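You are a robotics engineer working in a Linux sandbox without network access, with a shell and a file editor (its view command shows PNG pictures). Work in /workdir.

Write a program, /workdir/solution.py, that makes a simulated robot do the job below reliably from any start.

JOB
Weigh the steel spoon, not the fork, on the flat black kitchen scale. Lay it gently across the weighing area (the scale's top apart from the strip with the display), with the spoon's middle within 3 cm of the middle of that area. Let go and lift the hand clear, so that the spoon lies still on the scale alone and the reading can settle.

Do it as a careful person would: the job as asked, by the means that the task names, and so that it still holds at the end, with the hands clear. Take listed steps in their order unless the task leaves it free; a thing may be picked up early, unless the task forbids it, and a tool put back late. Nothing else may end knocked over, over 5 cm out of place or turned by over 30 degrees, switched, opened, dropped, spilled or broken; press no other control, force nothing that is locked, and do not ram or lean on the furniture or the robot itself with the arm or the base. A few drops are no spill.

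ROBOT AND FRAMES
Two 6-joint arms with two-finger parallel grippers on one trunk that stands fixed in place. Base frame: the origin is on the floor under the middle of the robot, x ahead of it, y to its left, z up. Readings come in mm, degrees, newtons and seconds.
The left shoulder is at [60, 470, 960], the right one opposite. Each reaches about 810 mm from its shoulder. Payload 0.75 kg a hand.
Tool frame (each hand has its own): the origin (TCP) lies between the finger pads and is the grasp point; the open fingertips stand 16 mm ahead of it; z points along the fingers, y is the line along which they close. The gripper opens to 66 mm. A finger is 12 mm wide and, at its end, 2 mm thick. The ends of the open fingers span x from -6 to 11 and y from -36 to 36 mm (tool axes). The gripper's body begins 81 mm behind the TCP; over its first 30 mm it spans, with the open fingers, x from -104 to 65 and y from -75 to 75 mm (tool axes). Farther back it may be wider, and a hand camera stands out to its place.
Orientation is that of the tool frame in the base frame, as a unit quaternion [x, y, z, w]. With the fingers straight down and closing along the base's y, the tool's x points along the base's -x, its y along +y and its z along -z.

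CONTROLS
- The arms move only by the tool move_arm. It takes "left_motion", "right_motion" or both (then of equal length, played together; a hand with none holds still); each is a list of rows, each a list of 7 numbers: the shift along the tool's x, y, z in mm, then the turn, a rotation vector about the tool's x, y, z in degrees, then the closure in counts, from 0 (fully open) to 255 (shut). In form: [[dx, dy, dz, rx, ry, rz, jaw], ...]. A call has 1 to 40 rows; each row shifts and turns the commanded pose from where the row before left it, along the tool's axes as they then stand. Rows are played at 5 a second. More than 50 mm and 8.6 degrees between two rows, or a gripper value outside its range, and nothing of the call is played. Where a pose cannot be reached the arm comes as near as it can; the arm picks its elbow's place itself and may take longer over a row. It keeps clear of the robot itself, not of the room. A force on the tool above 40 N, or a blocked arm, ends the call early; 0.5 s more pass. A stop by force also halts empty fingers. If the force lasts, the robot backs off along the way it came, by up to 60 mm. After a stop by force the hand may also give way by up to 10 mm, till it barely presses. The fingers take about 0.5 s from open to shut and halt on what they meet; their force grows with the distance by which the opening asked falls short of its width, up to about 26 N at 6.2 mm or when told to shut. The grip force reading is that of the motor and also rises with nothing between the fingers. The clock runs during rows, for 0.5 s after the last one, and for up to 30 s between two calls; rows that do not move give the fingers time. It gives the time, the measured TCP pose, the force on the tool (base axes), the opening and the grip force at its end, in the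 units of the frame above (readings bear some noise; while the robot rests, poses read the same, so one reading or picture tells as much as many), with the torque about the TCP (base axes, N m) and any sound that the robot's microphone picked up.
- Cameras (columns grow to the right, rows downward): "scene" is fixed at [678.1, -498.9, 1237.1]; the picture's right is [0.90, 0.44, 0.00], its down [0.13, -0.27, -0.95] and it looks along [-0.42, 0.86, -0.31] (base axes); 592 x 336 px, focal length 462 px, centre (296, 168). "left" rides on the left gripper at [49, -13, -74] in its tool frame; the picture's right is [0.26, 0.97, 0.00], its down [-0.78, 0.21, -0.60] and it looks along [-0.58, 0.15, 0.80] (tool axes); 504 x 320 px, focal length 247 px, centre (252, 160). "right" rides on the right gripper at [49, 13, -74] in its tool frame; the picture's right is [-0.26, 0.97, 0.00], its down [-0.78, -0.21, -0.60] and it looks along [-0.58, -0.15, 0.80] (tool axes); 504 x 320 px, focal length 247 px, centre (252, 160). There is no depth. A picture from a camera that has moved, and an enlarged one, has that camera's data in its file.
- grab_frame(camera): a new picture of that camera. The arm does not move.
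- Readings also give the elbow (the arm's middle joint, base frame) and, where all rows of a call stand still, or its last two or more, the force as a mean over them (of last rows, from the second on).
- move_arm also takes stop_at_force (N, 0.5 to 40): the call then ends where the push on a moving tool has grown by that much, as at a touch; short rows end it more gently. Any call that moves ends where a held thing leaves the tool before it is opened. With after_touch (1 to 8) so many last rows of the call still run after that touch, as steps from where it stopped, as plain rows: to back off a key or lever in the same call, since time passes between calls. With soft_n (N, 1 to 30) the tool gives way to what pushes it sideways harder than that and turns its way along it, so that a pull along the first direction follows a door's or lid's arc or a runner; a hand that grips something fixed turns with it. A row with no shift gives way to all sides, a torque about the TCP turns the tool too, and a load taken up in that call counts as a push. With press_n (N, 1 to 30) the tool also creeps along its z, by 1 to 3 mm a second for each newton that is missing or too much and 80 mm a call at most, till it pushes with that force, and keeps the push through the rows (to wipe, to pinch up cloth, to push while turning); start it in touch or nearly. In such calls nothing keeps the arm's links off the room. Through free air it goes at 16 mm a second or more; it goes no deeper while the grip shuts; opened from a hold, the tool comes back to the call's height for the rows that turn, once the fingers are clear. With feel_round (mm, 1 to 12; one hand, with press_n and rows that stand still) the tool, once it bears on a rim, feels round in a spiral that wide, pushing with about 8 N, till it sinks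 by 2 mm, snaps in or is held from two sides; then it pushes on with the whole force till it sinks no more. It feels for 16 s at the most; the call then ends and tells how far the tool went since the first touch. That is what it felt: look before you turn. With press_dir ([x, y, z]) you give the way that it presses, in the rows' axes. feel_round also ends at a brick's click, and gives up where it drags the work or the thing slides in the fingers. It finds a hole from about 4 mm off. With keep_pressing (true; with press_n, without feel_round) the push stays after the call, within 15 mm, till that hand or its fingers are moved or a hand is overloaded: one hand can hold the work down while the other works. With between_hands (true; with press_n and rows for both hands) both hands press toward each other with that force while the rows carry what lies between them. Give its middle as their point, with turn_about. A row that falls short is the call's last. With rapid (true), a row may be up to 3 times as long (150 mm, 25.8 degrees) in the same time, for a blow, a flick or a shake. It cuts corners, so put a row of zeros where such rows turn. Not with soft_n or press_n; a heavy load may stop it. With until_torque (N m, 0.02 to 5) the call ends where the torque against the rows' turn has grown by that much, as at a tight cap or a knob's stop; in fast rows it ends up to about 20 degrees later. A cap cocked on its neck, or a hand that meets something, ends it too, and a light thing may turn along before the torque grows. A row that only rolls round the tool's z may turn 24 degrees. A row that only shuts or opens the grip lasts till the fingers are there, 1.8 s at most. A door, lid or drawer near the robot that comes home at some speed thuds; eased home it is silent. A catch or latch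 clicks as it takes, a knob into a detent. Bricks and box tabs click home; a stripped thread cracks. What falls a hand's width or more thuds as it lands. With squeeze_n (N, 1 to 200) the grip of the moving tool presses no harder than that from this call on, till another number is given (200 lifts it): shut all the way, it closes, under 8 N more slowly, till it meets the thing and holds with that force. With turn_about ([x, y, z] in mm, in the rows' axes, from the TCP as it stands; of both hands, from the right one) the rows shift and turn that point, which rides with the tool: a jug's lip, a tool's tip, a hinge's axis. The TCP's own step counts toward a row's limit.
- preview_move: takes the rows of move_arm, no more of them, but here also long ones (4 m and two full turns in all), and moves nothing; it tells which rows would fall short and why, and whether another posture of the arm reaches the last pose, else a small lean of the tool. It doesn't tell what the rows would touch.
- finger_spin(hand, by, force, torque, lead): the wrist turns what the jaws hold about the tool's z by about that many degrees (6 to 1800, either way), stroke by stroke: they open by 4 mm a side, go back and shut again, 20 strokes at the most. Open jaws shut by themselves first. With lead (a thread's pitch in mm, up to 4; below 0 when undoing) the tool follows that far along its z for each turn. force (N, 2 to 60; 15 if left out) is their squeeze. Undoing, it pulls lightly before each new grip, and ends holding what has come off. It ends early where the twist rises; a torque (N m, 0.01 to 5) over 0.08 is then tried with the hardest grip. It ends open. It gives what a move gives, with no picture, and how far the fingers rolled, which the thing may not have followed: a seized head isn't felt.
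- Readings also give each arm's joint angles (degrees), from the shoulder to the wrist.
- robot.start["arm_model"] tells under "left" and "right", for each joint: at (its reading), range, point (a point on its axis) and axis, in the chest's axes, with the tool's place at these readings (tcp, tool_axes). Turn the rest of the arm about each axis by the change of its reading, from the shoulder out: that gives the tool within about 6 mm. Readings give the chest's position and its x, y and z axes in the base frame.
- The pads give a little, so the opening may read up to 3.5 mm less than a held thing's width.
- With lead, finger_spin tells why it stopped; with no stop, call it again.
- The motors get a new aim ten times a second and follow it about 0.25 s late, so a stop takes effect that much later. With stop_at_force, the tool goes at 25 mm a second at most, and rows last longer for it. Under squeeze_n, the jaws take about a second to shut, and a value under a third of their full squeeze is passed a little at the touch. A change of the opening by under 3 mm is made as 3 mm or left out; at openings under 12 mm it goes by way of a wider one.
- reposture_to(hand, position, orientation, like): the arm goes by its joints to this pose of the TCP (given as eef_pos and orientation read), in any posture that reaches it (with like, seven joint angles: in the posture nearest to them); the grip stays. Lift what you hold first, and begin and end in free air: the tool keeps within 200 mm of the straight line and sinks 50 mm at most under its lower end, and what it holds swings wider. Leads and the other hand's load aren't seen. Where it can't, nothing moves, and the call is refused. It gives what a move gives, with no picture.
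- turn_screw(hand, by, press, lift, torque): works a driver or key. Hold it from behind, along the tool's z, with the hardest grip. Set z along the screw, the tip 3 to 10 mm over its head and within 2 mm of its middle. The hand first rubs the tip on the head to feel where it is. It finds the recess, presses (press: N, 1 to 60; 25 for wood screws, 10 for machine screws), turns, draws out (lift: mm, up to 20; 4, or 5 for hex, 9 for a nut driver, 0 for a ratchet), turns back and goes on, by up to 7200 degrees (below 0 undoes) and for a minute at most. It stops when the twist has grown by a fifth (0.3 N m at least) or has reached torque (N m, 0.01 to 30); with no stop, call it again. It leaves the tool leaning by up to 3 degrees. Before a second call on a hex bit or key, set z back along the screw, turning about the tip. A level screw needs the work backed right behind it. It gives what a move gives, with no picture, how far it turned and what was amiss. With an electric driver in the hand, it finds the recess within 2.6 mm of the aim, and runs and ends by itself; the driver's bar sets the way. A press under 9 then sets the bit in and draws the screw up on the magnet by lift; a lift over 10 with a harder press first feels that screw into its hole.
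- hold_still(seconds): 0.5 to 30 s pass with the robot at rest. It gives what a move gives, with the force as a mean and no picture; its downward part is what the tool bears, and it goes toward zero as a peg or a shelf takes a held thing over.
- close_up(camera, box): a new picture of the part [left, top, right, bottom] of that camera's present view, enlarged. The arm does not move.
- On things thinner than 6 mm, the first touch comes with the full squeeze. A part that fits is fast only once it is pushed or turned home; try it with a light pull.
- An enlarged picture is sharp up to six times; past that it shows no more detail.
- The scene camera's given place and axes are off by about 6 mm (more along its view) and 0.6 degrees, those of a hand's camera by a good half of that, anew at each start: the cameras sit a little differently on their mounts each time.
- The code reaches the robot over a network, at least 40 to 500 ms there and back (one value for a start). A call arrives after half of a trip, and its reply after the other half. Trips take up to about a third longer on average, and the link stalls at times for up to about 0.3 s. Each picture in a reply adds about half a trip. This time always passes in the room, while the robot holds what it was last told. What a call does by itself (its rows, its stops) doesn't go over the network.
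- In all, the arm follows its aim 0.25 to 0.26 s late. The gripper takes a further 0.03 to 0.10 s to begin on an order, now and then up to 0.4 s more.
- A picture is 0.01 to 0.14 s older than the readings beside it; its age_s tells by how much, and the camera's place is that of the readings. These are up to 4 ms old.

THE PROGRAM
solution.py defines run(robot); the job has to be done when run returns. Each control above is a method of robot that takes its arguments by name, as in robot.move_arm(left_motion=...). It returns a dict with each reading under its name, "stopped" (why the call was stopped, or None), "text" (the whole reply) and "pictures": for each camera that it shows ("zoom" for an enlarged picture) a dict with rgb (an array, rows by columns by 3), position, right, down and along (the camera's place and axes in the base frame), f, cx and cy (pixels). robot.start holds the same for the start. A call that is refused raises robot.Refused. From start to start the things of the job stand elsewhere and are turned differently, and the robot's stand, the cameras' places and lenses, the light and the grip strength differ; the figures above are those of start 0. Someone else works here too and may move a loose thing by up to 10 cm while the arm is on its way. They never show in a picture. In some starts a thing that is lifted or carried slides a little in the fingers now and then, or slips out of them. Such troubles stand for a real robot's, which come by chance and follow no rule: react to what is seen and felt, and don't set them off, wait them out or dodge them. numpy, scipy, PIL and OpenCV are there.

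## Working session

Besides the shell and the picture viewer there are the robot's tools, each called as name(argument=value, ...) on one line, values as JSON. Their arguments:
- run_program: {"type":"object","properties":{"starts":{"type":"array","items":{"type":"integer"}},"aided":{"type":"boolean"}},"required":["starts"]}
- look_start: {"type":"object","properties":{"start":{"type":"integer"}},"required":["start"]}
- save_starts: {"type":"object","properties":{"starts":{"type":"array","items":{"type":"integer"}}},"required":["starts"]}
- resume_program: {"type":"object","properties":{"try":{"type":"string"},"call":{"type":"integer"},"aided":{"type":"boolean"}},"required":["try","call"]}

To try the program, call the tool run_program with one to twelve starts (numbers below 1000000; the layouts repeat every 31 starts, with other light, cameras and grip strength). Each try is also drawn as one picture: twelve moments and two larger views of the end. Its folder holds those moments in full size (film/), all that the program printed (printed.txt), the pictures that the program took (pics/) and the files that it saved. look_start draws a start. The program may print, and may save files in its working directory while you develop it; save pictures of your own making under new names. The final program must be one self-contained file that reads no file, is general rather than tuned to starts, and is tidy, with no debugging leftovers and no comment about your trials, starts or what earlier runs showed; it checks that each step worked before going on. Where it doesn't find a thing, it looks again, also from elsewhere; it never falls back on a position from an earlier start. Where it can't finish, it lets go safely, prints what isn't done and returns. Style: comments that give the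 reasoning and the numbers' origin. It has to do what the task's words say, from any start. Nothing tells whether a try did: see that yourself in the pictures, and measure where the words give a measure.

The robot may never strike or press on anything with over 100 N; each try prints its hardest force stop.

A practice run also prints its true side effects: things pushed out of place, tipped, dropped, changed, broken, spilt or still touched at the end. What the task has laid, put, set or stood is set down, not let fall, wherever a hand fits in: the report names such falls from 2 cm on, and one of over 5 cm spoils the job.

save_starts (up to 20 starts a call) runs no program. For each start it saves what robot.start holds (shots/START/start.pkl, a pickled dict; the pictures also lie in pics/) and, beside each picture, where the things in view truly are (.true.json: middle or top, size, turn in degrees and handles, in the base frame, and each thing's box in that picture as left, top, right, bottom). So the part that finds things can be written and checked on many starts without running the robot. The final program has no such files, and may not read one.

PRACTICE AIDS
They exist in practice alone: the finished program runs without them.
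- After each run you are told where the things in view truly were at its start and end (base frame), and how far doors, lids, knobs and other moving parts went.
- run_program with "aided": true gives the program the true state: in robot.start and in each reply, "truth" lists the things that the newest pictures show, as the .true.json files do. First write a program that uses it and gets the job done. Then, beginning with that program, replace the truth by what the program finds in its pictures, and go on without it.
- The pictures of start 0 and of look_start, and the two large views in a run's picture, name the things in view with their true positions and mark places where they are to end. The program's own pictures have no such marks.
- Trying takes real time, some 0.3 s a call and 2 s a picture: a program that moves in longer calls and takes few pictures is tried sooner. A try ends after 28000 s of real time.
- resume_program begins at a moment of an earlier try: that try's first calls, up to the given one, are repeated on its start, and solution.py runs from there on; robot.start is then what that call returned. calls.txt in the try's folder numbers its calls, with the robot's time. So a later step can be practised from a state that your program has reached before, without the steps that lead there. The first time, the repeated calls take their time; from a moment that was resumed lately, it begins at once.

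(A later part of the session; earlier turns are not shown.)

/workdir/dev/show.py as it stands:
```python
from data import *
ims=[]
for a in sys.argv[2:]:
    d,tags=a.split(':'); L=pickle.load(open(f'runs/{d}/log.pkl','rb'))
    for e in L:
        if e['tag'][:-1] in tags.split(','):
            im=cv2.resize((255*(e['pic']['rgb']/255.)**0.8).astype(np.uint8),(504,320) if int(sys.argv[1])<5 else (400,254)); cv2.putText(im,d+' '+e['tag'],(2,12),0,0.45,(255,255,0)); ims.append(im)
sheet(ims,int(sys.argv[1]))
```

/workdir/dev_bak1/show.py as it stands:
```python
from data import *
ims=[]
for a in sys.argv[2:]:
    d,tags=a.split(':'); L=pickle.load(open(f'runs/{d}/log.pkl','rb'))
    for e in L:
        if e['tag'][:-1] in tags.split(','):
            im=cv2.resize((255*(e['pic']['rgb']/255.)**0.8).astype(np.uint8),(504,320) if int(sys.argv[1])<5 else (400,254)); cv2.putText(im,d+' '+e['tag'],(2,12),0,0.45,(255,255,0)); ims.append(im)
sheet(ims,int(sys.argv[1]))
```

run_program(starts=[0,3,5,8,9,10,12,15,17,24,26,27], aided=true)

```text
start 0: the program ran to its end; ended at 1494 s after 718 calls; force stops 0; side effects: dessert spoon was let fall 3 cm into its place; picture: runs/013_start0/film.png
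truly, at the start (base frame, mm): dessert spoon middle [465.0, 38.0, 906.0], turned -90.0 degrees; kitchen scale pan top [488.0, 264.0, 918.0], turned -90.0 degrees; kitchen scale tare button middle [384.0, 209.0, 919.0], slid to -0.0 (shut 0.0, open 2.0); kitchen scale middle [470.0, 264.0, 909.0], turned -90.0 degrees; fork middle [560.0, 44.0, 906.0], turned -90.0 degrees
truly, at the end (base frame, mm): dessert spoon middle [383.0, 200.0, 923.0], turned -92.0 degrees; kitchen scale pan top [488.0, 264.0, 918.0], turned -90.0 degrees; kitchen scale tare button middle [384.0, 209.0, 919.0], slid to -0.0 (shut 0.0, open 2.0); fork middle [560.0, 44.0, 906.0], turned -90.0 degrees; kitchen scale middle [470.0, 264.0, 909.0], turned -90.0 degrees; cleaning cloth middle [471.0, 765.0, 906.0], its own corners [[443.0, 892.0, 904.0], [408.0, 656.0, 904.0], [411.0, 655.0, 906.0], [445.0, 889.0, 906.0]], 56% lying open
truly, parts that move: kitchen scale tare button slides from 0 (shut) to 2 (open) mm: -0 at the start, -0 to -0 on the way, -0 at the end; end cupboard door turns from 0 (shut) to 105 (open) degrees: 0 at the start, 0 to 0 on the way, 0 at the end; caddy lid turns from 0 (shut) to 75 (open) degrees: -0 at the start, -0 to -0 on the way, -0 at the end
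Setback: the spoon is no longer where it was seen.
Setback: the left arm was stopped: stopped in row 8 (left hand): the held thing left the tool; the commanded pose is now the measured one.
CASE 0 -65 0
Setback: test release.
Setback: the scale was not found.
Setback: the scale was not found.
Setback: the scale was not found.
Setback: the scale was not found.
Setback: the scale was not found.
Setback: the scale was not found.
Setback: the scale was not found.
Setback: the scale was not found.
Setback: the scale was not found.
Setback: the scale was not found.
Setback: the scale was not found.
Setback: the scale was not found.
Setback: the scale was not found.
Setback: the scale was not found.
Setback: the scale was not found.
Setback: the scale was not found.
Setback: the scale was not found.
Not done: the spoon has not been seen lying on the scale.

start 3: the program ran to its end; ended at 222 s after 110 calls; force stops 0; side effects: none; picture: runs/013_start3/film.png
truly, at the start (base frame, mm): dessert spoon middle [389.0, 3.0, 906.0], turned -90.0 degrees; kitchen scale pan top [488.0, 289.0, 918.0], turned -90.0 degrees; kitchen scale tare button middle [384.0, 234.0, 919.0], slid to -0.0 (shut 0.0, open 2.0); kitchen scale middle [470.0, 289.0, 909.0], turned -90.0 degrees; fork middle [560.0, 69.0, 906.0], turned -90.0 degrees
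truly, at the end (base frame, mm): dessert spoon middle [493.0, 286.0, 924.0], turned -93.0 degrees; kitchen scale pan top [488.0, 289.0, 918.0], turned -90.0 degrees; kitchen scale tare button middle [384.0, 234.0, 919.0], slid to -0.0 (shut 0.0, open 2.0); kitchen scale middle [470.0, 289.0, 909.0], turned -90.0 degrees; cleaning cloth middle [471.0, 765.0, 906.0], its own corners [[443.0, 892.0, 904.0], [408.0, 656.0, 904.0], [411.0, 655.0, 906.0], [445.0, 889.0, 906.0]], 56% lying open
truly, parts that move: kitchen scale tare button slides from 0 (shut) to 2 (open) mm: -0 at the start, -0 to -0 on the way, -0 at the end; caddy lid turns from 0 (shut) to 75 (open) degrees: -0 at the start, -0 to -0 on the way, -0 at the end; end cupboard door turns from 0 (shut) to 105 (open) degrees: 0 at the start, 0 to 0 on the way, 0 at the end
CASE 40 -85 0
Setback: test release.
Done: the spoon lies on the scale, 7 mm from the middle of the weighing area.

start 5: the program ran to its end; ended at 157 s after 102 calls; force stops 0; side effects: none; picture: runs/013_start5/film.png
truly, at the start (base frame, mm): dessert spoon middle [422.0, -16.0, 906.0], turned -90.0 degrees; kitchen scale pan top [448.0, 230.0, 918.0], turned -90.0 degrees; kitchen scale tare button middle [344.0, 175.0, 919.0], slid to -0.0 (shut 0.0, open 2.0); kitchen scale middle [430.0, 230.0, 909.0], turned -90.0 degrees; fork middle [520.0, 10.0, 906.0], turned -90.0 degrees
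truly, at the end (base frame, mm): dessert spoon middle [451.0, 221.0, 924.0], turned -94.0 degrees; kitchen scale pan top [448.0, 230.0, 918.0], turned -90.0 degrees; kitchen scale middle [430.0, 230.0, 909.0], turned -90.0 degrees; kitchen scale tare button middle [344.0, 175.0, 919.0], slid to -0.0 (shut 0.0, open 2.0)
truly, parts that move: kitchen scale tare button slides from 0 (shut) to 2 (open) mm: -0 at the start, -0 to -0 on the way, -0 at the end
Setback: the spoon is no longer where it was seen.
CASE 60 -125 0
Setback: test release.
Done: the spoon lies on the scale, 10 mm from the middle of the weighing area.

start 8: the program ran to its end; ended at 1801 s after 761 calls; force stops 0; side effects: dessert spoon on the floor; dessert spoon was dropped, not set down; picture: runs/013_start8/film.png
truly, at the start (base frame, mm): dessert spoon middle [502.0, 66.0, 906.0], turned -90.0 degrees; kitchen scale pan top [488.0, 341.0, 918.0], turned -90.0 degrees; kitchen scale tare button middle [384.0, 286.0, 919.0], slid to -0.0 (shut 0.0, open 2.0); kitchen scale middle [470.0, 341.0, 909.0], turned -90.0 degrees; fork middle [560.0, 121.0, 906.0], turned -90.0 degrees
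truly, at the end (base frame, mm): kitchen scale pan top [488.0, 341.0, 918.0], turned -90.0 degrees; fork middle [560.0, 121.0, 906.0], turned -90.0 degrees; kitchen scale tare button middle [384.0, 286.0, 919.0], slid to -0.0 (shut 0.0, open 2.0); kitchen scale middle [470.0, 341.0, 909.0], turned -90.0 degrees; caddy lid middle [834.0, 285.0, 1145.0], turned to -0.0 degrees (shut 0.0, open 75.0); food waste caddy middle [835.0, 285.0, 1008.0], turned -98.0 degrees
truly, parts that move: kitchen scale tare button slides from 0 (shut) to 2 (open) mm: -0 at the start, -0 to -0 on the way, -0 at the end; caddy lid turns from 0 (shut) to 75 (open) degrees: -0 at the start, -0 to -0 on the way, -0 at the end
Setback: the spoon is no longer where it was seen.
CASE -24 -30 0
Setback: test release.
Setback: the spoon was not found.
Setback: the spoon was not found.
Setback: the spoon was not found.
Setback: the spoon was not found.
Setback: the spoon was not found.
Setback: the spoon was not found.
Setback: the spoon was not found.
Setback: the spoon was not found.
Setback: the spoon was not found.
Setback: the spoon was not found.
Setback: the spoon was not found.
Setback: the spoon was not found.
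Setback: the spoon was not found.
Setback: the spoon was not found.
Setback: the spoon was not found.
Setback: the spoon was not found.
Setback: the spoon was not found.
Setback: the spoon was not found.
Setback: the spoon was not found.
Not done: the spoon has not been seen lying on the scale.

start 9: the program ran to its end; ended at 1756 s after 752 calls; force stops 0; side effects: dessert spoon was let fall 2 cm into its place; picture: runs/013_start9/film.png
truly, at the start (base frame, mm): dessert spoon middle [410.0, 76.0, 906.0], turned -90.0 degrees; kitchen scale pan top [488.0, 403.0, 918.0], turned -90.0 degrees; kitchen scale tare button middle [384.0, 348.0, 919.0], slid to -0.0 (shut 0.0, open 2.0); kitchen scale middle [470.0, 403.0, 909.0], turned -90.0 degrees; fork middle [560.0, 183.0, 906.0], turned -90.0 degrees; cleaning cloth middle [471.0, 765.0, 906.0], its own corners [[443.0, 892.0, 904.0], [408.0, 656.0, 904.0], [411.0, 655.0, 906.0], [445.0, 889.0, 906.0]], 56% lying open
truly, at the end (base frame, mm): dessert spoon middle [374.0, 423.0, 923.0], turned -95.0 degrees; kitchen scale pan top [488.0, 403.0, 918.0], turned -90.0 degrees; kitchen scale tare button middle [384.0, 348.0, 919.0], slid to -0.0 (shut 0.0, open 2.0); fork middle [560.0, 183.0, 906.0], turned -90.0 degrees; kitchen scale middle [470.0, 403.0, 909.0], turned -90.0 degrees
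truly, parts that move: kitchen scale tare button slides from 0 (shut) to 2 (open) mm: -0 at the start, -0 to -0 on the way, -0 at the end; caddy lid turns from 0 (shut) to 75 (open) degrees: -0 at the start, -0 to -0 on the way, -0 at the end
CASE 0 10 0
Setback: test release.
Setback: the scale was not found.
Setback: the scale was not found.
Setback: the scale was not found.
Setback: the scale was not found.
Setback: the scale was not found.
Setback: the scale was not found.
Setback: the scale was not found.
Setback: the scale was not found.
Setback: the scale was not found.
Setback: the scale was not found.
Setback: the scale was not found.
Setback: the scale was not found.
Setback: the scale was not found.
Setback: the scale was not found.
Setback: the scale was not found.
Setback: the scale was not found.
Setback: the scale was not found.
Setback: the scale was not found.
Setback: the scale was not found.
Setback: the scale was not found.
Not done: the spoon has not been seen lying on the scale.

start 10: the program ran to its end; ended at 152 s after 95 calls; force stops 0; side effects: none; picture: runs/013_start10/film.png
truly, at the start (base frame, mm): dessert spoon middle [356.0, 81.0, 906.0], turned -90.0 degrees; kitchen scale pan top [527.0, 230.0, 918.0], turned -90.0 degrees; kitchen scale tare button middle [423.0, 175.0, 919.0], slid to -0.0 (shut 0.0, open 2.0); kitchen scale middle [509.0, 230.0, 909.0], turned -90.0 degrees; fork middle [599.0, 10.0, 906.0], turned -90.0 degrees
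truly, at the end (base frame, mm): dessert spoon middle [527.0, 231.0, 924.0], turned -90.0 degrees; kitchen scale pan top [527.0, 230.0, 918.0], turned -90.0 degrees; kitchen scale tare button middle [423.0, 175.0, 919.0], slid to -0.0 (shut 0.0, open 2.0); kitchen scale middle [509.0, 230.0, 909.0], turned -90.0 degrees
truly, parts that move: kitchen scale tare button slides from 0 (shut) to 2 (open) mm: -0 at the start, -0 to -0 on the way, -0 at the end; caddy lid turns from 0 (shut) to 75 (open) degrees: -0 at the start, -0 to -0 on the way, -0 at the end; end cupboard door turns from 0 (shut) to 105 (open) degrees: 0 at the start, 0 to 0 on the way, 0 at the end
CASE 104 -40 0
Setback: test release.
Done: the spoon lies on the scale, 1 mm from the middle of the weighing area.

start 12: the program ran to its end; ended at 283 s after 166 calls; force stops 0; side effects: scale was pushed out of place; picture: runs/013_start12/film.png
truly, at the start (base frame, mm): dessert spoon middle [421.0, 24.0, 906.0], turned -90.0 degrees; kitchen scale pan top [574.0, 330.0, 918.0], turned -90.0 degrees; kitchen scale tare button middle [470.0, 275.0, 919.0], slid to -0.0 (shut 0.0, open 2.0); kitchen scale middle [556.0, 330.0, 909.0], turned -90.0 degrees; fork middle [646.0, 110.0, 906.0], turned -90.0 degrees
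truly, at the end (base frame, mm): dessert spoon middle [628.0, 388.0, 924.0], turned -106.0 degrees; kitchen scale pan top [627.0, 385.0, 918.0], turned -106.0 degrees; kitchen scale tare button middle [512.0, 362.0, 919.0], slid to -0.0 (shut 0.0, open 2.0); kitchen scale middle [610.0, 390.0, 909.0], turned -106.0 degrees
truly, parts that move: kitchen scale tare button slides from 0 (shut) to 2 (open) mm: -0 at the start, -0 to -0 on the way, -0 at the end; caddy lid turns from 0 (shut) to 75 (open) degrees: -0 at the start, -0 to -0 on the way, -0 at the end
Setback: the left arm was stopped: stopped in row 8 (left hand): the held thing left the tool; the commanded pose is now the measured one.
Setback: the spoon is no longer where it was seen.
CASE 20 -90 30
Setback: test release.
Setback: the left arm was stopped: stopped in row 5 (left hand): the held thing left the tool; the commanded pose is now the measured one.
Done: the spoon lies on the scale, 4 mm from the middle of the weighing area.

start 15: the program ran to its end; ended at 131 s after 88 calls; force stops 0; side effects: none; picture: runs/013_start15/film.png
truly, at the start (base frame, mm): dessert spoon middle [401.0, 75.0, 906.0], turned -90.0 degrees; kitchen scale pan top [538.0, 338.0, 918.0], turned -90.0 degrees; kitchen scale tare button middle [434.0, 283.0, 919.0], slid to -0.0 (shut 0.0, open 2.0); kitchen scale middle [520.0, 338.0, 909.0], turned -90.0 degrees; fork middle [610.0, 118.0, 906.0], turned -90.0 degrees
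truly, at the end (base frame, mm): dessert spoon middle [542.0, 340.0, 924.0], turned -90.0 degrees; kitchen scale pan top [538.0, 338.0, 918.0], turned -90.0 degrees; kitchen scale tare button middle [434.0, 283.0, 919.0], slid to -0.0 (shut 0.0, open 2.0); kitchen scale middle [520.0, 338.0, 909.0], turned -90.0 degrees
truly, parts that move: kitchen scale tare button slides from 0 (shut) to 2 (open) mm: -0 at the start, -0 to -0 on the way, -0 at the end; end cupboard door turns from 0 (shut) to 105 (open) degrees: 0 at the start, 0 to 0 on the way, 0 at the end; caddy lid turns from 0 (shut) to 75 (open) degrees: -0 at the start, -0 to -0 on the way, -0 at the end
CASE 104 0 0
Setback: test release.
Done: the spoon lies on the scale, 5 mm from the middle of the weighing area.

start 17: the program ran to its end; ended at 112 s after 85 calls; force stops 0; side effects: none; picture: runs/013_start17/film.png
truly, at the start (base frame, mm): dessert spoon middle [471.0, 46.0, 906.0], turned -90.0 degrees; kitchen scale pan top [488.0, 389.0, 918.0], turned -90.0 degrees; kitchen scale tare button middle [384.0, 334.0, 919.0], slid to -0.0 (shut 0.0, open 2.0); kitchen scale middle [470.0, 389.0, 909.0], turned -90.0 degrees; fork middle [560.0, 169.0, 906.0], turned -90.0 degrees
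truly, at the end (base frame, mm): dessert spoon middle [492.0, 386.0, 924.0], turned -93.0 degrees; kitchen scale pan top [488.0, 389.0, 918.0], turned -90.0 degrees; kitchen scale tare button middle [384.0, 334.0, 919.0], slid to -0.0 (shut 0.0, open 2.0); kitchen scale middle [470.0, 389.0, 909.0], turned -90.0 degrees; fork middle [560.0, 169.0, 906.0], turned -90.0 degrees
truly, parts that move: kitchen scale tare button slides from 0 (shut) to 2 (open) mm: -0 at the start, -0 to -0 on the way, -0 at the end; caddy lid turns from 0 (shut) to 75 (open) degrees: -0 at the start, -0 to -0 on the way, -0 at the end
CASE 5 -110 -15
Setback: test release.
Done: the spoon lies on the scale, 6 mm from the middle of the weighing area.

start 24: the program ran to its end; ended at 1783 s after 795 calls; force stops 0; side effects: dessert spoon on the floor; dessert spoon was dropped, not set down; dessert spoon was let fall 91 cm into its place; picture: runs/013_start24/film.png
truly, at the start (base frame, mm): dessert spoon middle [402.0, 5.0, 906.0], turned -90.0 degrees; kitchen scale pan top [435.0, 230.0, 918.0], turned -90.0 degrees; kitchen scale tare button middle [331.0, 175.0, 919.0], slid to -0.0 (shut 0.0, open 2.0); kitchen scale middle [417.0, 230.0, 909.0], turned -90.0 degrees; fork middle [507.0, 10.0, 906.0], turned -90.0 degrees
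truly, at the end (base frame, mm): dessert spoon middle [281.0, 217.0, 6.0], turned -88.0 degrees; kitchen scale pan top [435.0, 230.0, 918.0], turned -90.0 degrees; kitchen scale middle [417.0, 230.0, 909.0], turned -90.0 degrees; kitchen scale tare button middle [331.0, 175.0, 919.0], slid to -0.0 (shut 0.0, open 2.0)
truly, parts that move: kitchen scale tare button slides from 0 (shut) to 2 (open) mm: -0 at the start, -0 to -0 on the way, -0 at the end; end cupboard door turns from 0 (shut) to 105 (open) degrees: 0 at the start, 0 to 0 on the way, 0 at the end; caddy lid turns from 0 (shut) to 75 (open) degrees: -0 at the start, -0 to -0 on the way, -0 at the end
CASE -48 -20 0
Setback: test release.
Setback: the spoon was not found.
Setback: the spoon was not found.
Setback: the spoon was not found.
Setback: the spoon was not found.
Setback: the spoon was not found.
Setback: the spoon was not found.
Setback: the spoon was not found.
Setback: the spoon was not found.
Setback: the spoon was not found.
Setback: the spoon was not found.
Setback: the spoon was not found.
Setback: the spoon was not found.
Setback: the spoon was not found.
Setback: the spoon was not found.
Setback: the spoon was not found.
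Setback: the spoon was not found.
Setback: the spoon was not found.
Setback: the spoon was not found.
Setback: the spoon was not found.
Setback: the spoon was not found.
Not done: the spoon has not been seen lying on the scale.

start 26: the program ran to its end; ended at 665 s after 351 calls; force stops 0; side effects: none; picture: runs/013_start26/film.png
truly, at the start (base frame, mm): dessert spoon middle [383.0, 1.0, 906.0], turned -90.0 degrees; kitchen scale pan top [451.0, 280.0, 918.0], turned -90.0 degrees; kitchen scale tare button middle [347.0, 225.0, 919.0], slid to -0.0 (shut 0.0, open 2.0); fork middle [523.0, 60.0, 906.0], turned -90.0 degrees; kitchen scale middle [433.0, 280.0, 909.0], turned -90.0 degrees
truly, at the end (base frame, mm): dessert spoon middle [450.0, 262.0, 924.0], turned -90.0 degrees; kitchen scale pan top [452.0, 280.0, 918.0], turned -90.0 degrees; kitchen scale middle [434.0, 280.0, 909.0], turned -90.0 degrees; kitchen scale tare button middle [348.0, 225.0, 919.0], slid to -0.0 (shut 0.0, open 2.0)
truly, parts that move: kitchen scale tare button slides from 0 (shut) to 2 (open) mm: -0 at the start, -0 to -0 on the way, -0 at the end; end cupboard door turns from 0 (shut) to 105 (open) degrees: 0 at the start, 0 to 0 on the way, 0 at the end; caddy lid turns from 0 (shut) to 75 (open) degrees: -0 at the start, -0 to -0 on the way, -0 at the end
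CASE 10 -20 -25
Setback: test release.
Setback: the scale was not found.
Setback: the scale was not found.
Setback: the scale was not found.
Setback: the scale was not found.
Setback: the scale was not found.
Setback: the scale was not found.
Done: the spoon lies on the scale, 20 mm from the middle of the weighing area.

start 27: the program ran to its end; ended at 107 s after 76 calls; force stops 0; side effects: none; picture: runs/013_start27/film.png
truly, at the start (base frame, mm): dessert spoon middle [474.0, 28.0, 906.0], turned -90.0 degrees; kitchen scale pan top [488.0, 344.0, 918.0], turned -90.0 degrees; kitchen scale tare button middle [384.0, 289.0, 919.0], slid to -0.0 (shut 0.0, open 2.0); kitchen scale middle [470.0, 344.0, 909.0], turned -90.0 degrees; fork middle [560.0, 124.0, 906.0], turned -90.0 degrees
truly, at the end (base frame, mm): dessert spoon middle [487.0, 344.0, 924.0], turned -91.0 degrees; kitchen scale pan top [488.0, 344.0, 918.0], turned -90.0 degrees; kitchen scale tare button middle [384.0, 289.0, 919.0], slid to -0.0 (shut 0.0, open 2.0); kitchen scale middle [470.0, 344.0, 909.0], turned -90.0 degrees; fork middle [560.0, 124.0, 906.0], turned -90.0 degrees
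truly, parts that move: kitchen scale tare button slides from 0 (shut) to 2 (open) mm: -0 at the start, -0 to -0 on the way, -0 at the end; end cupboard door turns from 0 (shut) to 105 (open) degrees: 0 at the start, 0 to 0 on the way, 0 at the end; caddy lid turns from 0 (shut) to 75 (open) degrees: -0 at the start, -0 to -0 on the way, -0 at the end
CASE 50 -60 15
Setback: test release.
Done: the spoon lies on the scale, 2 mm from the middle of the weighing area.
```

```bash
cd /workdir; sed -n '/test release/,$p' runs/013_start12/trace.txt | grep -v "picture\|\[\]$" | grep -v "rows=2 " | cut -c1-150 | head -60
```

```text
PRINT Setback: test release.
NOTE let go [486.6 231.1 957.2] 66.1
  #79 t=148.8 l rows=5 p=[482.9, 233.9, 995.8] F=[0.5, -0.4, -8.8] o=66.1 g=0.1 
    move err [-2.4  0.7 -0.8] at [484.2 231.8 989.2] [-59.   20.5   0.1] lead 1.00
  #80 t=151.2 l rows=7 p=[449.7, 308.4, 1010.2] F=[-17.8, 7.7, -6.8] o=66.1 g=0.1 
    move err [-1.1 -0.8  3.3] at [ 448.9  309.2 1003.3] [-44.9  -9.3  -0. ] lead 0.00
search scale f=247 [<[464.6 329.  918.3] yaw 1.3 tilt [-0.4 -2.1] sl 0.0 sup [97 97 94 94] seen [100 100 100 100] d 1.37>]
search scale f=556 [<[464.9 328.9 916.9] yaw 1.2 tilt [-0.3 -2.2] sl 0.0 sup [97 97 94 94] seen [100 100 100 100] d 3.07>]
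search spoon f=247 [<[477.2 227.1 915.8] yaw -44.2 tilt [ 5.6 -0.4] sl -4.5 sup [98 98 97 75] seen [100 100 100 100] d 0.93>]
search spoon f=306 [<[476.8 221.3 923.4] yaw -44.5 tilt [ 9.9 -0.6] sl -2.5 sup [98 98 97 93] seen [100 100 100 100] d 1.14>]
search fork f=306 [<[475.  214.  924.2] yaw -44.7 tilt [13.1 -2.8] sl -1.9 sup [98 98 42 63] seen [100 100 100 100] d 1.09>]
NOTE plan <left flip 0.0 lean [5. 4.] spot None yaw -89>
  #84 t=156.8 l rows=6 p=[484.3, 216.7, 982.7] F=[-4.5, 3.5, 1.0] o=66.1 g=0.1 
    move err [ 1.1  2.4 -0.3] at [485.  216.7 975.7] [-44.3   4.5   4.2] lead 0.02
search spoon f=247 [<[475.4 220.4 907.5] yaw -44.2 tilt [10.8  0.6] sl -1.0 sup [96 96 97 97] seen [ 41  39 100 100] d 1.86>]
search fork f=247 [<[484.8 213.4 903.4] yaw -37.1 tilt [11.4  1.4] sl -1.3 sup [55 87 67 67] seen [ 45  45 100 100] d 1.67>]
NOTE plan <left flip 0.0 lean [5. 4.] spot None yaw -89>
  #86 t=159.4 l rows=4 p=[484.7, 212.8, 966.8] F=[3.5, -0.9, 6.4] o=30.0 g=0.0 
  #87 t=161.0 l rows=3 p=[481.5, 213.0, 959.0] F=[18.3, -11.1, 1.7] o=30.0 g=0.1 
    move err [-1.4 -0.9 -2.1] at [481.1 212.5 953.9] [-44.3   4.9   3.7] lead 1.00
search spoon f=247 [<[475.2 223.6 905.5] yaw -44.3 tilt [11.4  0.5] sl -0.2 sup [96 96 96 96] seen [44 41 64 80] d 2.04>]
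  #90 t=165.0 l rows=6 p=[481.4, 215.7, 948.9] F=[4.8, -4.3, 4.7] o=30.0 g=0.1 
    move err [-0.2 -1.   2.9] at [482.2 215.6 941.9] [-44.2   5.5   4. ] lead 0.00
NOTE touch True [483.  215.7 910.9] [-44.4   6.2   4.2] [930. 912.]
  #109 t=190.4 l rows=7 p=[478.9, 212.1, 917.0] F=[-2.5, -2.0, 12.5] o=10.3 g=30.4 
  #110 t=192.9 l rows=8 p=[481.5, 219.1, 947.2] F=[-7.4, 3.5, -9.8] o=10.3 g=30.5 
  #111 t=194.3 l rows=3 p=[483.9, 218.3, 952.4] F=[5.0, -2.0, -8.8] o=10.3 g=31.9 
  #112 t=195.8 l rows=3 p=[484.7, 215.7, 962.1] F=[21.4, -12.9, -0.7] o=10.3 g=30.8 
    move err [ 2.6 -0.1  2.3] at [485.6 215.6 955.2] [-44.4   5.6   4.6] lead 0.85
NOTE lifted [485.6 215.6 955.2] 10.3 10.9
  #114 t=199.3 l rows=11 p=[511.1, 270.1, 963.2] F=[-15.6, 4.8, -4.3] o=9.9 g=31.0 
    move err [-5.4 -3.5  3.4] at [511.8 269.6 956.3] [-66.4   5.9   3.7] lead 0.00
  #115 t=201.8 l rows=9 p=[534.7, 308.7, 964.9] F=[-9.9, 2.5, -4.6] o=0.0 g=25.2 stopped in row 5 (left hand): the held thing left the tool; the comma
PRINT Setback: the left arm was stopped: stopped in row 5 (left hand): the held thing left the tool; the commanded pose is now the measured one.
NOTE let go [535.3 308.2 957.9] 0.0
  #116 t=204.3 l rows=6 p=[535.9, 308.1, 965.1] F=[8.5, -2.9, 2.9] o=30.0 g=0.1 
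  #117 t=206.2 l rows=5 p=[534.4, 308.8, 996.2] F=[0.6, -0.6, -8.8] o=30.0 g=0.0 
    move err [-1.6  0.7 -0.8] at [535.  308.3 989.2] [-80.5   5.2   4.4] lead 1.00
  #118 t=208.4 l rows=5 p=[490.5, 386.1, 1061.2] F=[17.1, -4.1, 3.7] o=66.1 g=0.0 
    move err [ 0.6 -2.7  4.3] at [ 490.6  387.3 1054.3] [-89.6  -9.5   0.9] lead 0.63
search scale f=247 [<[524.  392.3 919. ] yaw -13.3 tilt [ 9.9 -1.7] sl 0.0 sup [97 97 94 94] seen [100 100 100 100] d 1.17>]
search scale f=384 [<[519.5 396.8 916.6] yaw -14.0 tilt [ 7.9 -3.7] sl 0.0 sup [97 97 94 94] seen [100 100 100 100] d 1.83>]
search spoon f=247 [<[510.2 274.6 906. ] yaw -62.5 tilt [ 3.8 -1.1] sl 2.5 sup [98 98 97 97] seen [100 100 100 100] d 0.75>, <[518.8 251.  900.7] yaw 
search spoon f=409 [<[508.7 277.8 903.2] yaw -62.5 tilt [ 2.6 -1.6] sl 1.2 sup [98 98 97 97] seen [100 100 100 100] d 1.25>]
search fork f=409 [<[504.9 270.8 898.8] yaw -62.4 tilt [ 3.8 -3.3] sl 1.4 sup [98 98 34 34] seen [100 100 100 100] d 1.21>]
NOTE plan <left flip 0.0 lean [0. 8.] spot None yaw -104>
  #122 t=214.4 l rows=9 p=[511.9, 270.9, 973.6] F=[3.2, -1.5, 6.3] o=66.1 g=0.0 
    move err [-0.5  2.4  8.7] at [512.9 271.4 966.7] [-62.6   0.4   8.8] lead 0.00
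search spoon f=247 [<[504.7 277.4 898.3] yaw -62.4 tilt [ 1.2 -1.5] sl 0.5 sup [96 96 93 97] seen [ 48  46 100 100] d 1.74>]
NOTE plan <left flip 0.0 lean [0. 8.] spot None yaw -104>
  #124 t=216.9 l rows=4 p=[508.1, 269.6, 945.3] F=[4.2, -0.8, 6.1] o=30.0 g=0.0 
    move err [-0.4  1.5  0.4] at [509.  270.  938.4] [-62.4   0.1   8. ] lead 0.00
search spoon f=247 [<[505.  278.4 896.4] yaw -62.5 tilt [ 0.2 -1.8] sl 0.5 sup [97 96 97 91] seen [ 51  48 100  24] d 1.97>]
  #126 t=219.5 l rows=5 p=[509.3, 268.4, 927.6] F=[2.7, -1.2, 6.1] o=30.0 g=0.1 
    move err [ 0.5 -0.7 -0.3] at [510.2 268.8 920.7] [-62.4   0.1   7.8] lead 0.02
NOTE touch True [510.7 268.4 911.1] [-62.4   0.5   8.2] [912.]
  #135 t=232.1 l rows=7 p=[507.5, 266.3, 917.0] F=[-9.5, 2.4, 6.4] o=10.6 g=31.1 
  #136 t=234.6 l rows=8 p=[508.8, 269.4, 942.3] F=[-1.1, -0.2, -9.3] o=10.6 g=30.7 
  #137 t=236.3 l rows=4 p=[510.7, 268.9, 960.3] F=[3.1, -1.3, -8.3] o=10.6 g=30.6 
    move err [0.8 1.  0.3] at [511.5 269.4 953.4] [-62.7  -0.4   7.9] lead 0.98
```

View /workdir/runs/013_start12/film.png

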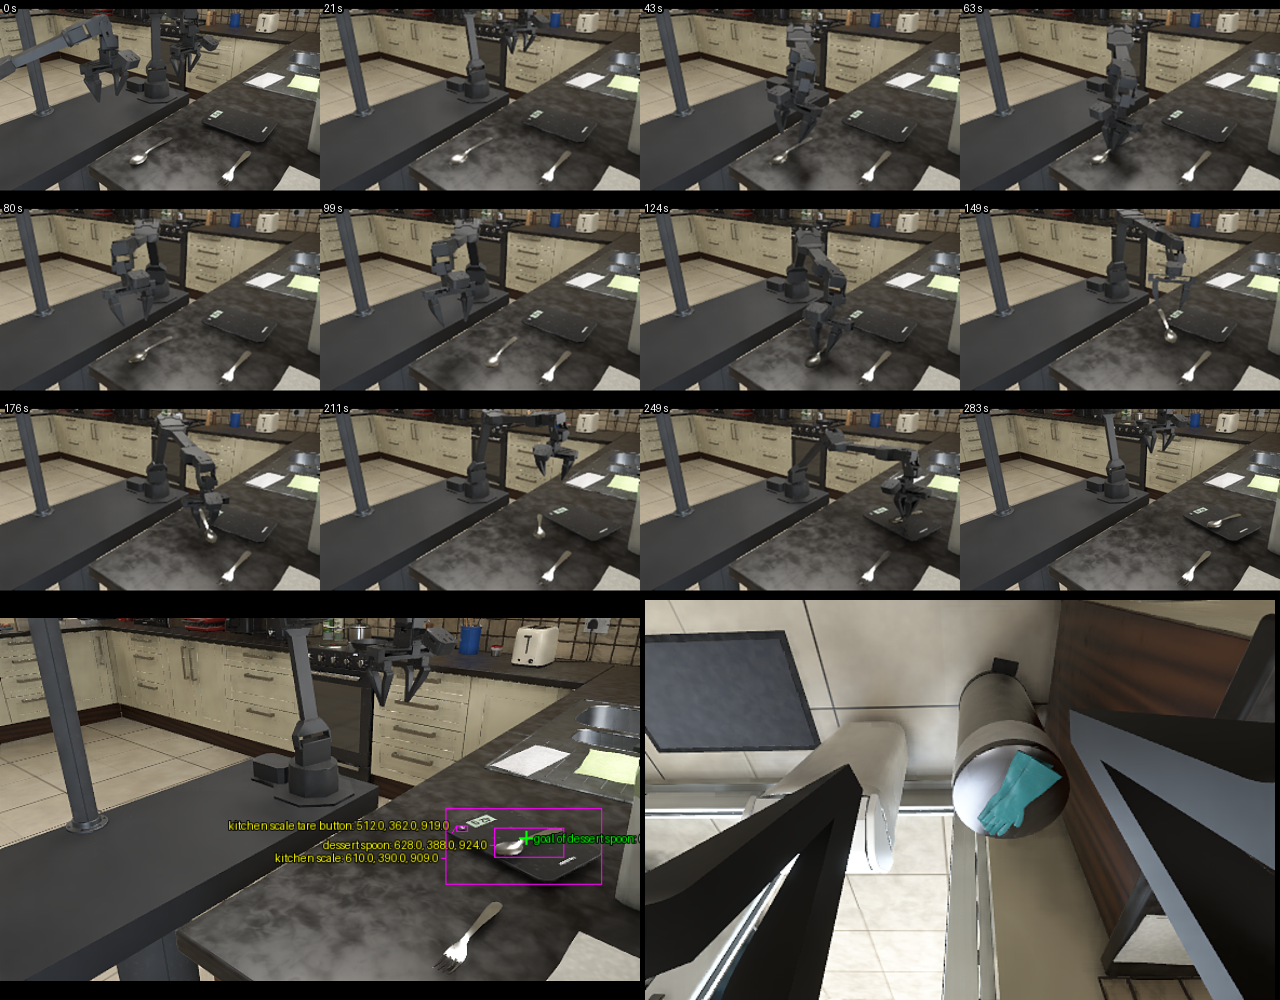

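```bash
cd /workdir; ls runs/013_start12/film | head -20; python3 dev/show.py 3 013_start12:83,88,113,119,121,139
```

```text
00_0s.png
01_21s.png
02_43s.png
03_63s.png
04_80s.png
05_99s.png
06_124s.png
07_149s.png
08_176s.png
09_211s.png
10_249s.png
11_283s.png
```

View /workdir/dev/m.png

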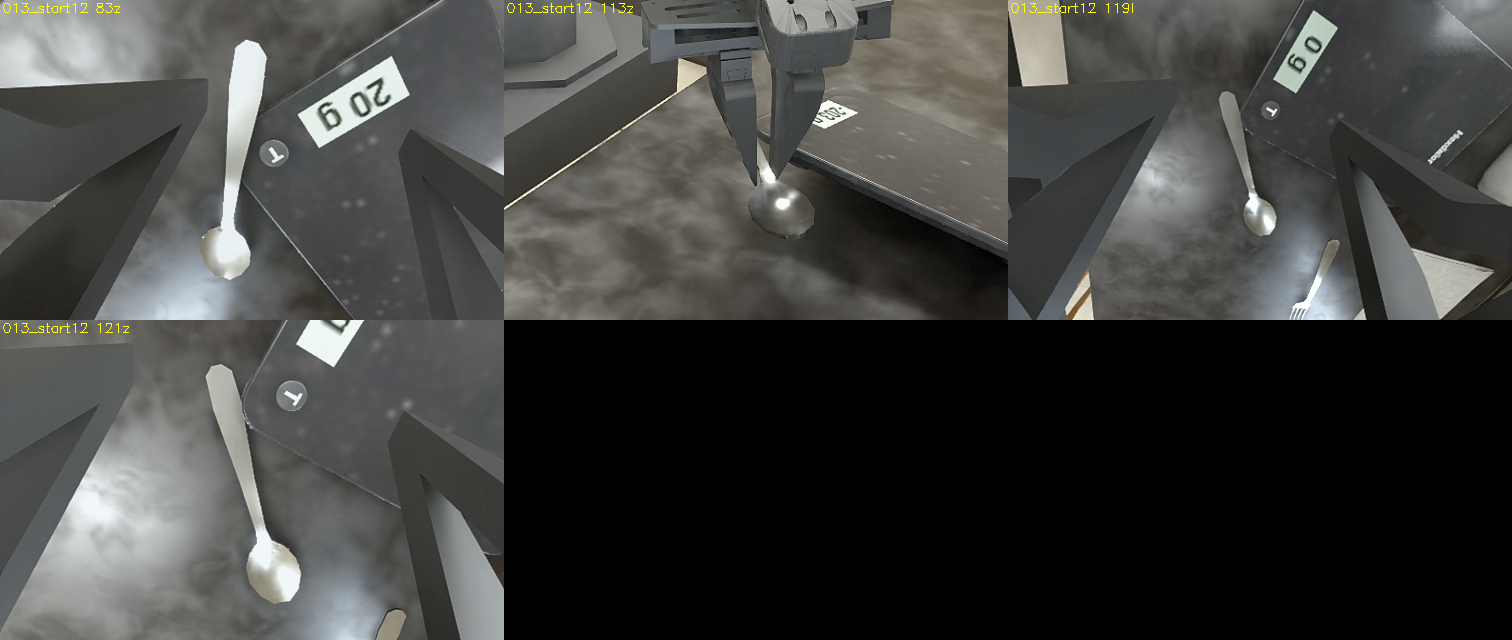

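```bash
cd /workdir; tac runs/013_start26/trace.txt | sed '/was not found/q' | tac | grep -v "picture\|\[\]$\| rows=\|move err" | cut -c1-150; python3 - <<'E'
import cv2,glob,numpy as np
fs=sorted(glob.glob('/workdir/runs/013_start8/film/*.png'))
a=[cv2.imread(fs[0]),cv2.imread(fs[1])]
cv2.imwrite('/workdir/dev/m.png',np.hstack(a))
E
```

```text
PRINT Setback: the scale was not found.
NOTE let go [ 447.5  388.9 1096. ] 66.0
search scale f=247 [<[344.2 276.7 920. ] yaw -0.2 tilt [-0.9  1.8] sl 0.0 sup [97 77 77 94] seen [100 100 100 100] d 1.19>]
search scale f=556 [<[344.3 278.5 919.7] yaw -0.1 tilt [-1.6  1.7] sl 0.0 sup [97 74 77 94] seen [100 100 100 100] d 2.66>]
search scale f=247 [<[342.  276.  923.4] yaw -2.0 tilt [-0.8  1.2] sl 0.0 sup [97 77 69 94] seen [100 100 100 100] d 0.82>]
search scale f=882 [<[343.1 278.  920.6] yaw -1.3 tilt [-1.2  1.4] sl 0.0 sup [97 67 69 94] seen [100 100 100 100] d 2.90>]
search scale f=247 [<[346.2 278.2 921.7] yaw -1.5 tilt [-0.6  1.6] sl 0.0 sup [97 74 69 94] seen [100 100 100 100] d 0.86>]
search scale f=736 [<[348.7 281.  921.3] yaw -1.3 tilt [-1.2  2.2] sl -0.0 sup [97 71 69 94] seen [100 100 100 100] d 2.53>]
search scale f=247 [<[343.4 279.6 922.9] yaw -2.0 tilt [-3.1  1.7] sl 0.0 sup [97 81 77 94] seen [100 100 100 100] d 0.85>]
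search scale f=736 [<[343.2 275.9 921.6] yaw -1.2 tilt [-2.4  1.5] sl 0.0 sup [97 61 69 94] seen [100 100 100 100] d 2.52>]
search scale f=247 [<[344.1 278.6 920.5] yaw -1.2 tilt [0.4 1.3] sl 0.0 sup [97 71 69 94] seen [100 100 100 100] d 0.66>]
search scale f=731 [<[349.5 281.5 920.2] yaw -1.2 tilt [0.2 2.2] sl -0.0 sup [97 77 77 94] seen [100 100 100 100] d 1.92>]
search spoon f=247 [<[351.  261.  908.6] yaw -117.8 tilt [ 0.6 -0.5] sl 1.5 sup [98 89 97 93] seen [100 100 100 100] d 0.63>]
search spoon f=744 [<[358.3 260.1 910.8] yaw -117.9 tilt [0.9 1.3] sl 1.2 sup [98 98 97 90] seen [100 100 100 100] d 1.88>]
NOTE plan <left flip 0.0 lean [0. 0.] spot None yaw -91>
search spoon f=247 [<[348.8 256.7 916.2] yaw -116.2 tilt [-0.9  2. ] sl 1.0 sup [97 92 78 93] seen [ 53  51 100 100] d 1.77>]
search fork f=247 [<[345.3 257.5 911. ] yaw -114.0 tilt [-0.3 -2.7] sl -0.3 sup [80 88 47 67] seen [ 50  47 100 100] d 1.71>]
NOTE plan <left flip 0.0 lean [0. 0.] spot None yaw -91>
search spoon f=247 [<[349.8 257.8 916.2] yaw -116.0 tilt [-1.6  2.4] sl 0.4 sup [97 97 86 93] seen [ 53  51 100  36] d 2.00>]
NOTE touch True [346.  247.1 928.8] [-116.1    0.2    0.7] [930. 912.]
NOTE lifted [346.2 246.9 949.4] 10.2 10.8
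search scale f=247 [<[344.5 257.  920.6] yaw 0.5 tilt [-1.4  2.4] sl -0.0 sup [83 96 65 69] seen [ 75  60   0 100] d 1.75>]
NOTE touch True [448.7 247.3 928.1] [-89.7   0.2   0.1] [928.8]
NOTE let go [448.7 247.3 928.1] 10.2
search scale f=247 [<[340.9 277.6 925.5] yaw -0.8 tilt [-1.4  3.1] sl -0.0 sup [97 97 94 94] seen [100 100 100 100] d 0.81>]
search scale f=544 [<[340.9 271.1 923.4] yaw -0.5 tilt [0.  3.1] sl -0.0 sup [97 97 94 94] seen [100 100 100 100] d 1.75>]
search spoon f=247 [<[431.3 266.7 908.1] yaw -91.2 tilt [-3.7  0.1] sl 0.8 sup [98 98 97 97] seen [100 100 100 100] d 0.69>, <[503.3  48.9 900. ] yaw 
search spoon f=447 [<[437.2 265.  910.5] yaw -91.0 tilt [-3.4  1.5] sl -0.3 sup [98 98 97 97] seen [100 100 100 100] d 1.24>]
search fork f=447 [<[440.2 255.4 901.4] yaw -90.3 tilt [-1.7  1.5] sl -0.2 sup [98 98 30 38] seen [100 100 100 100] d 1.20>]
PRINT Done: the spoon lies on the scale, 20 mm from the middle of the weighing area.
```

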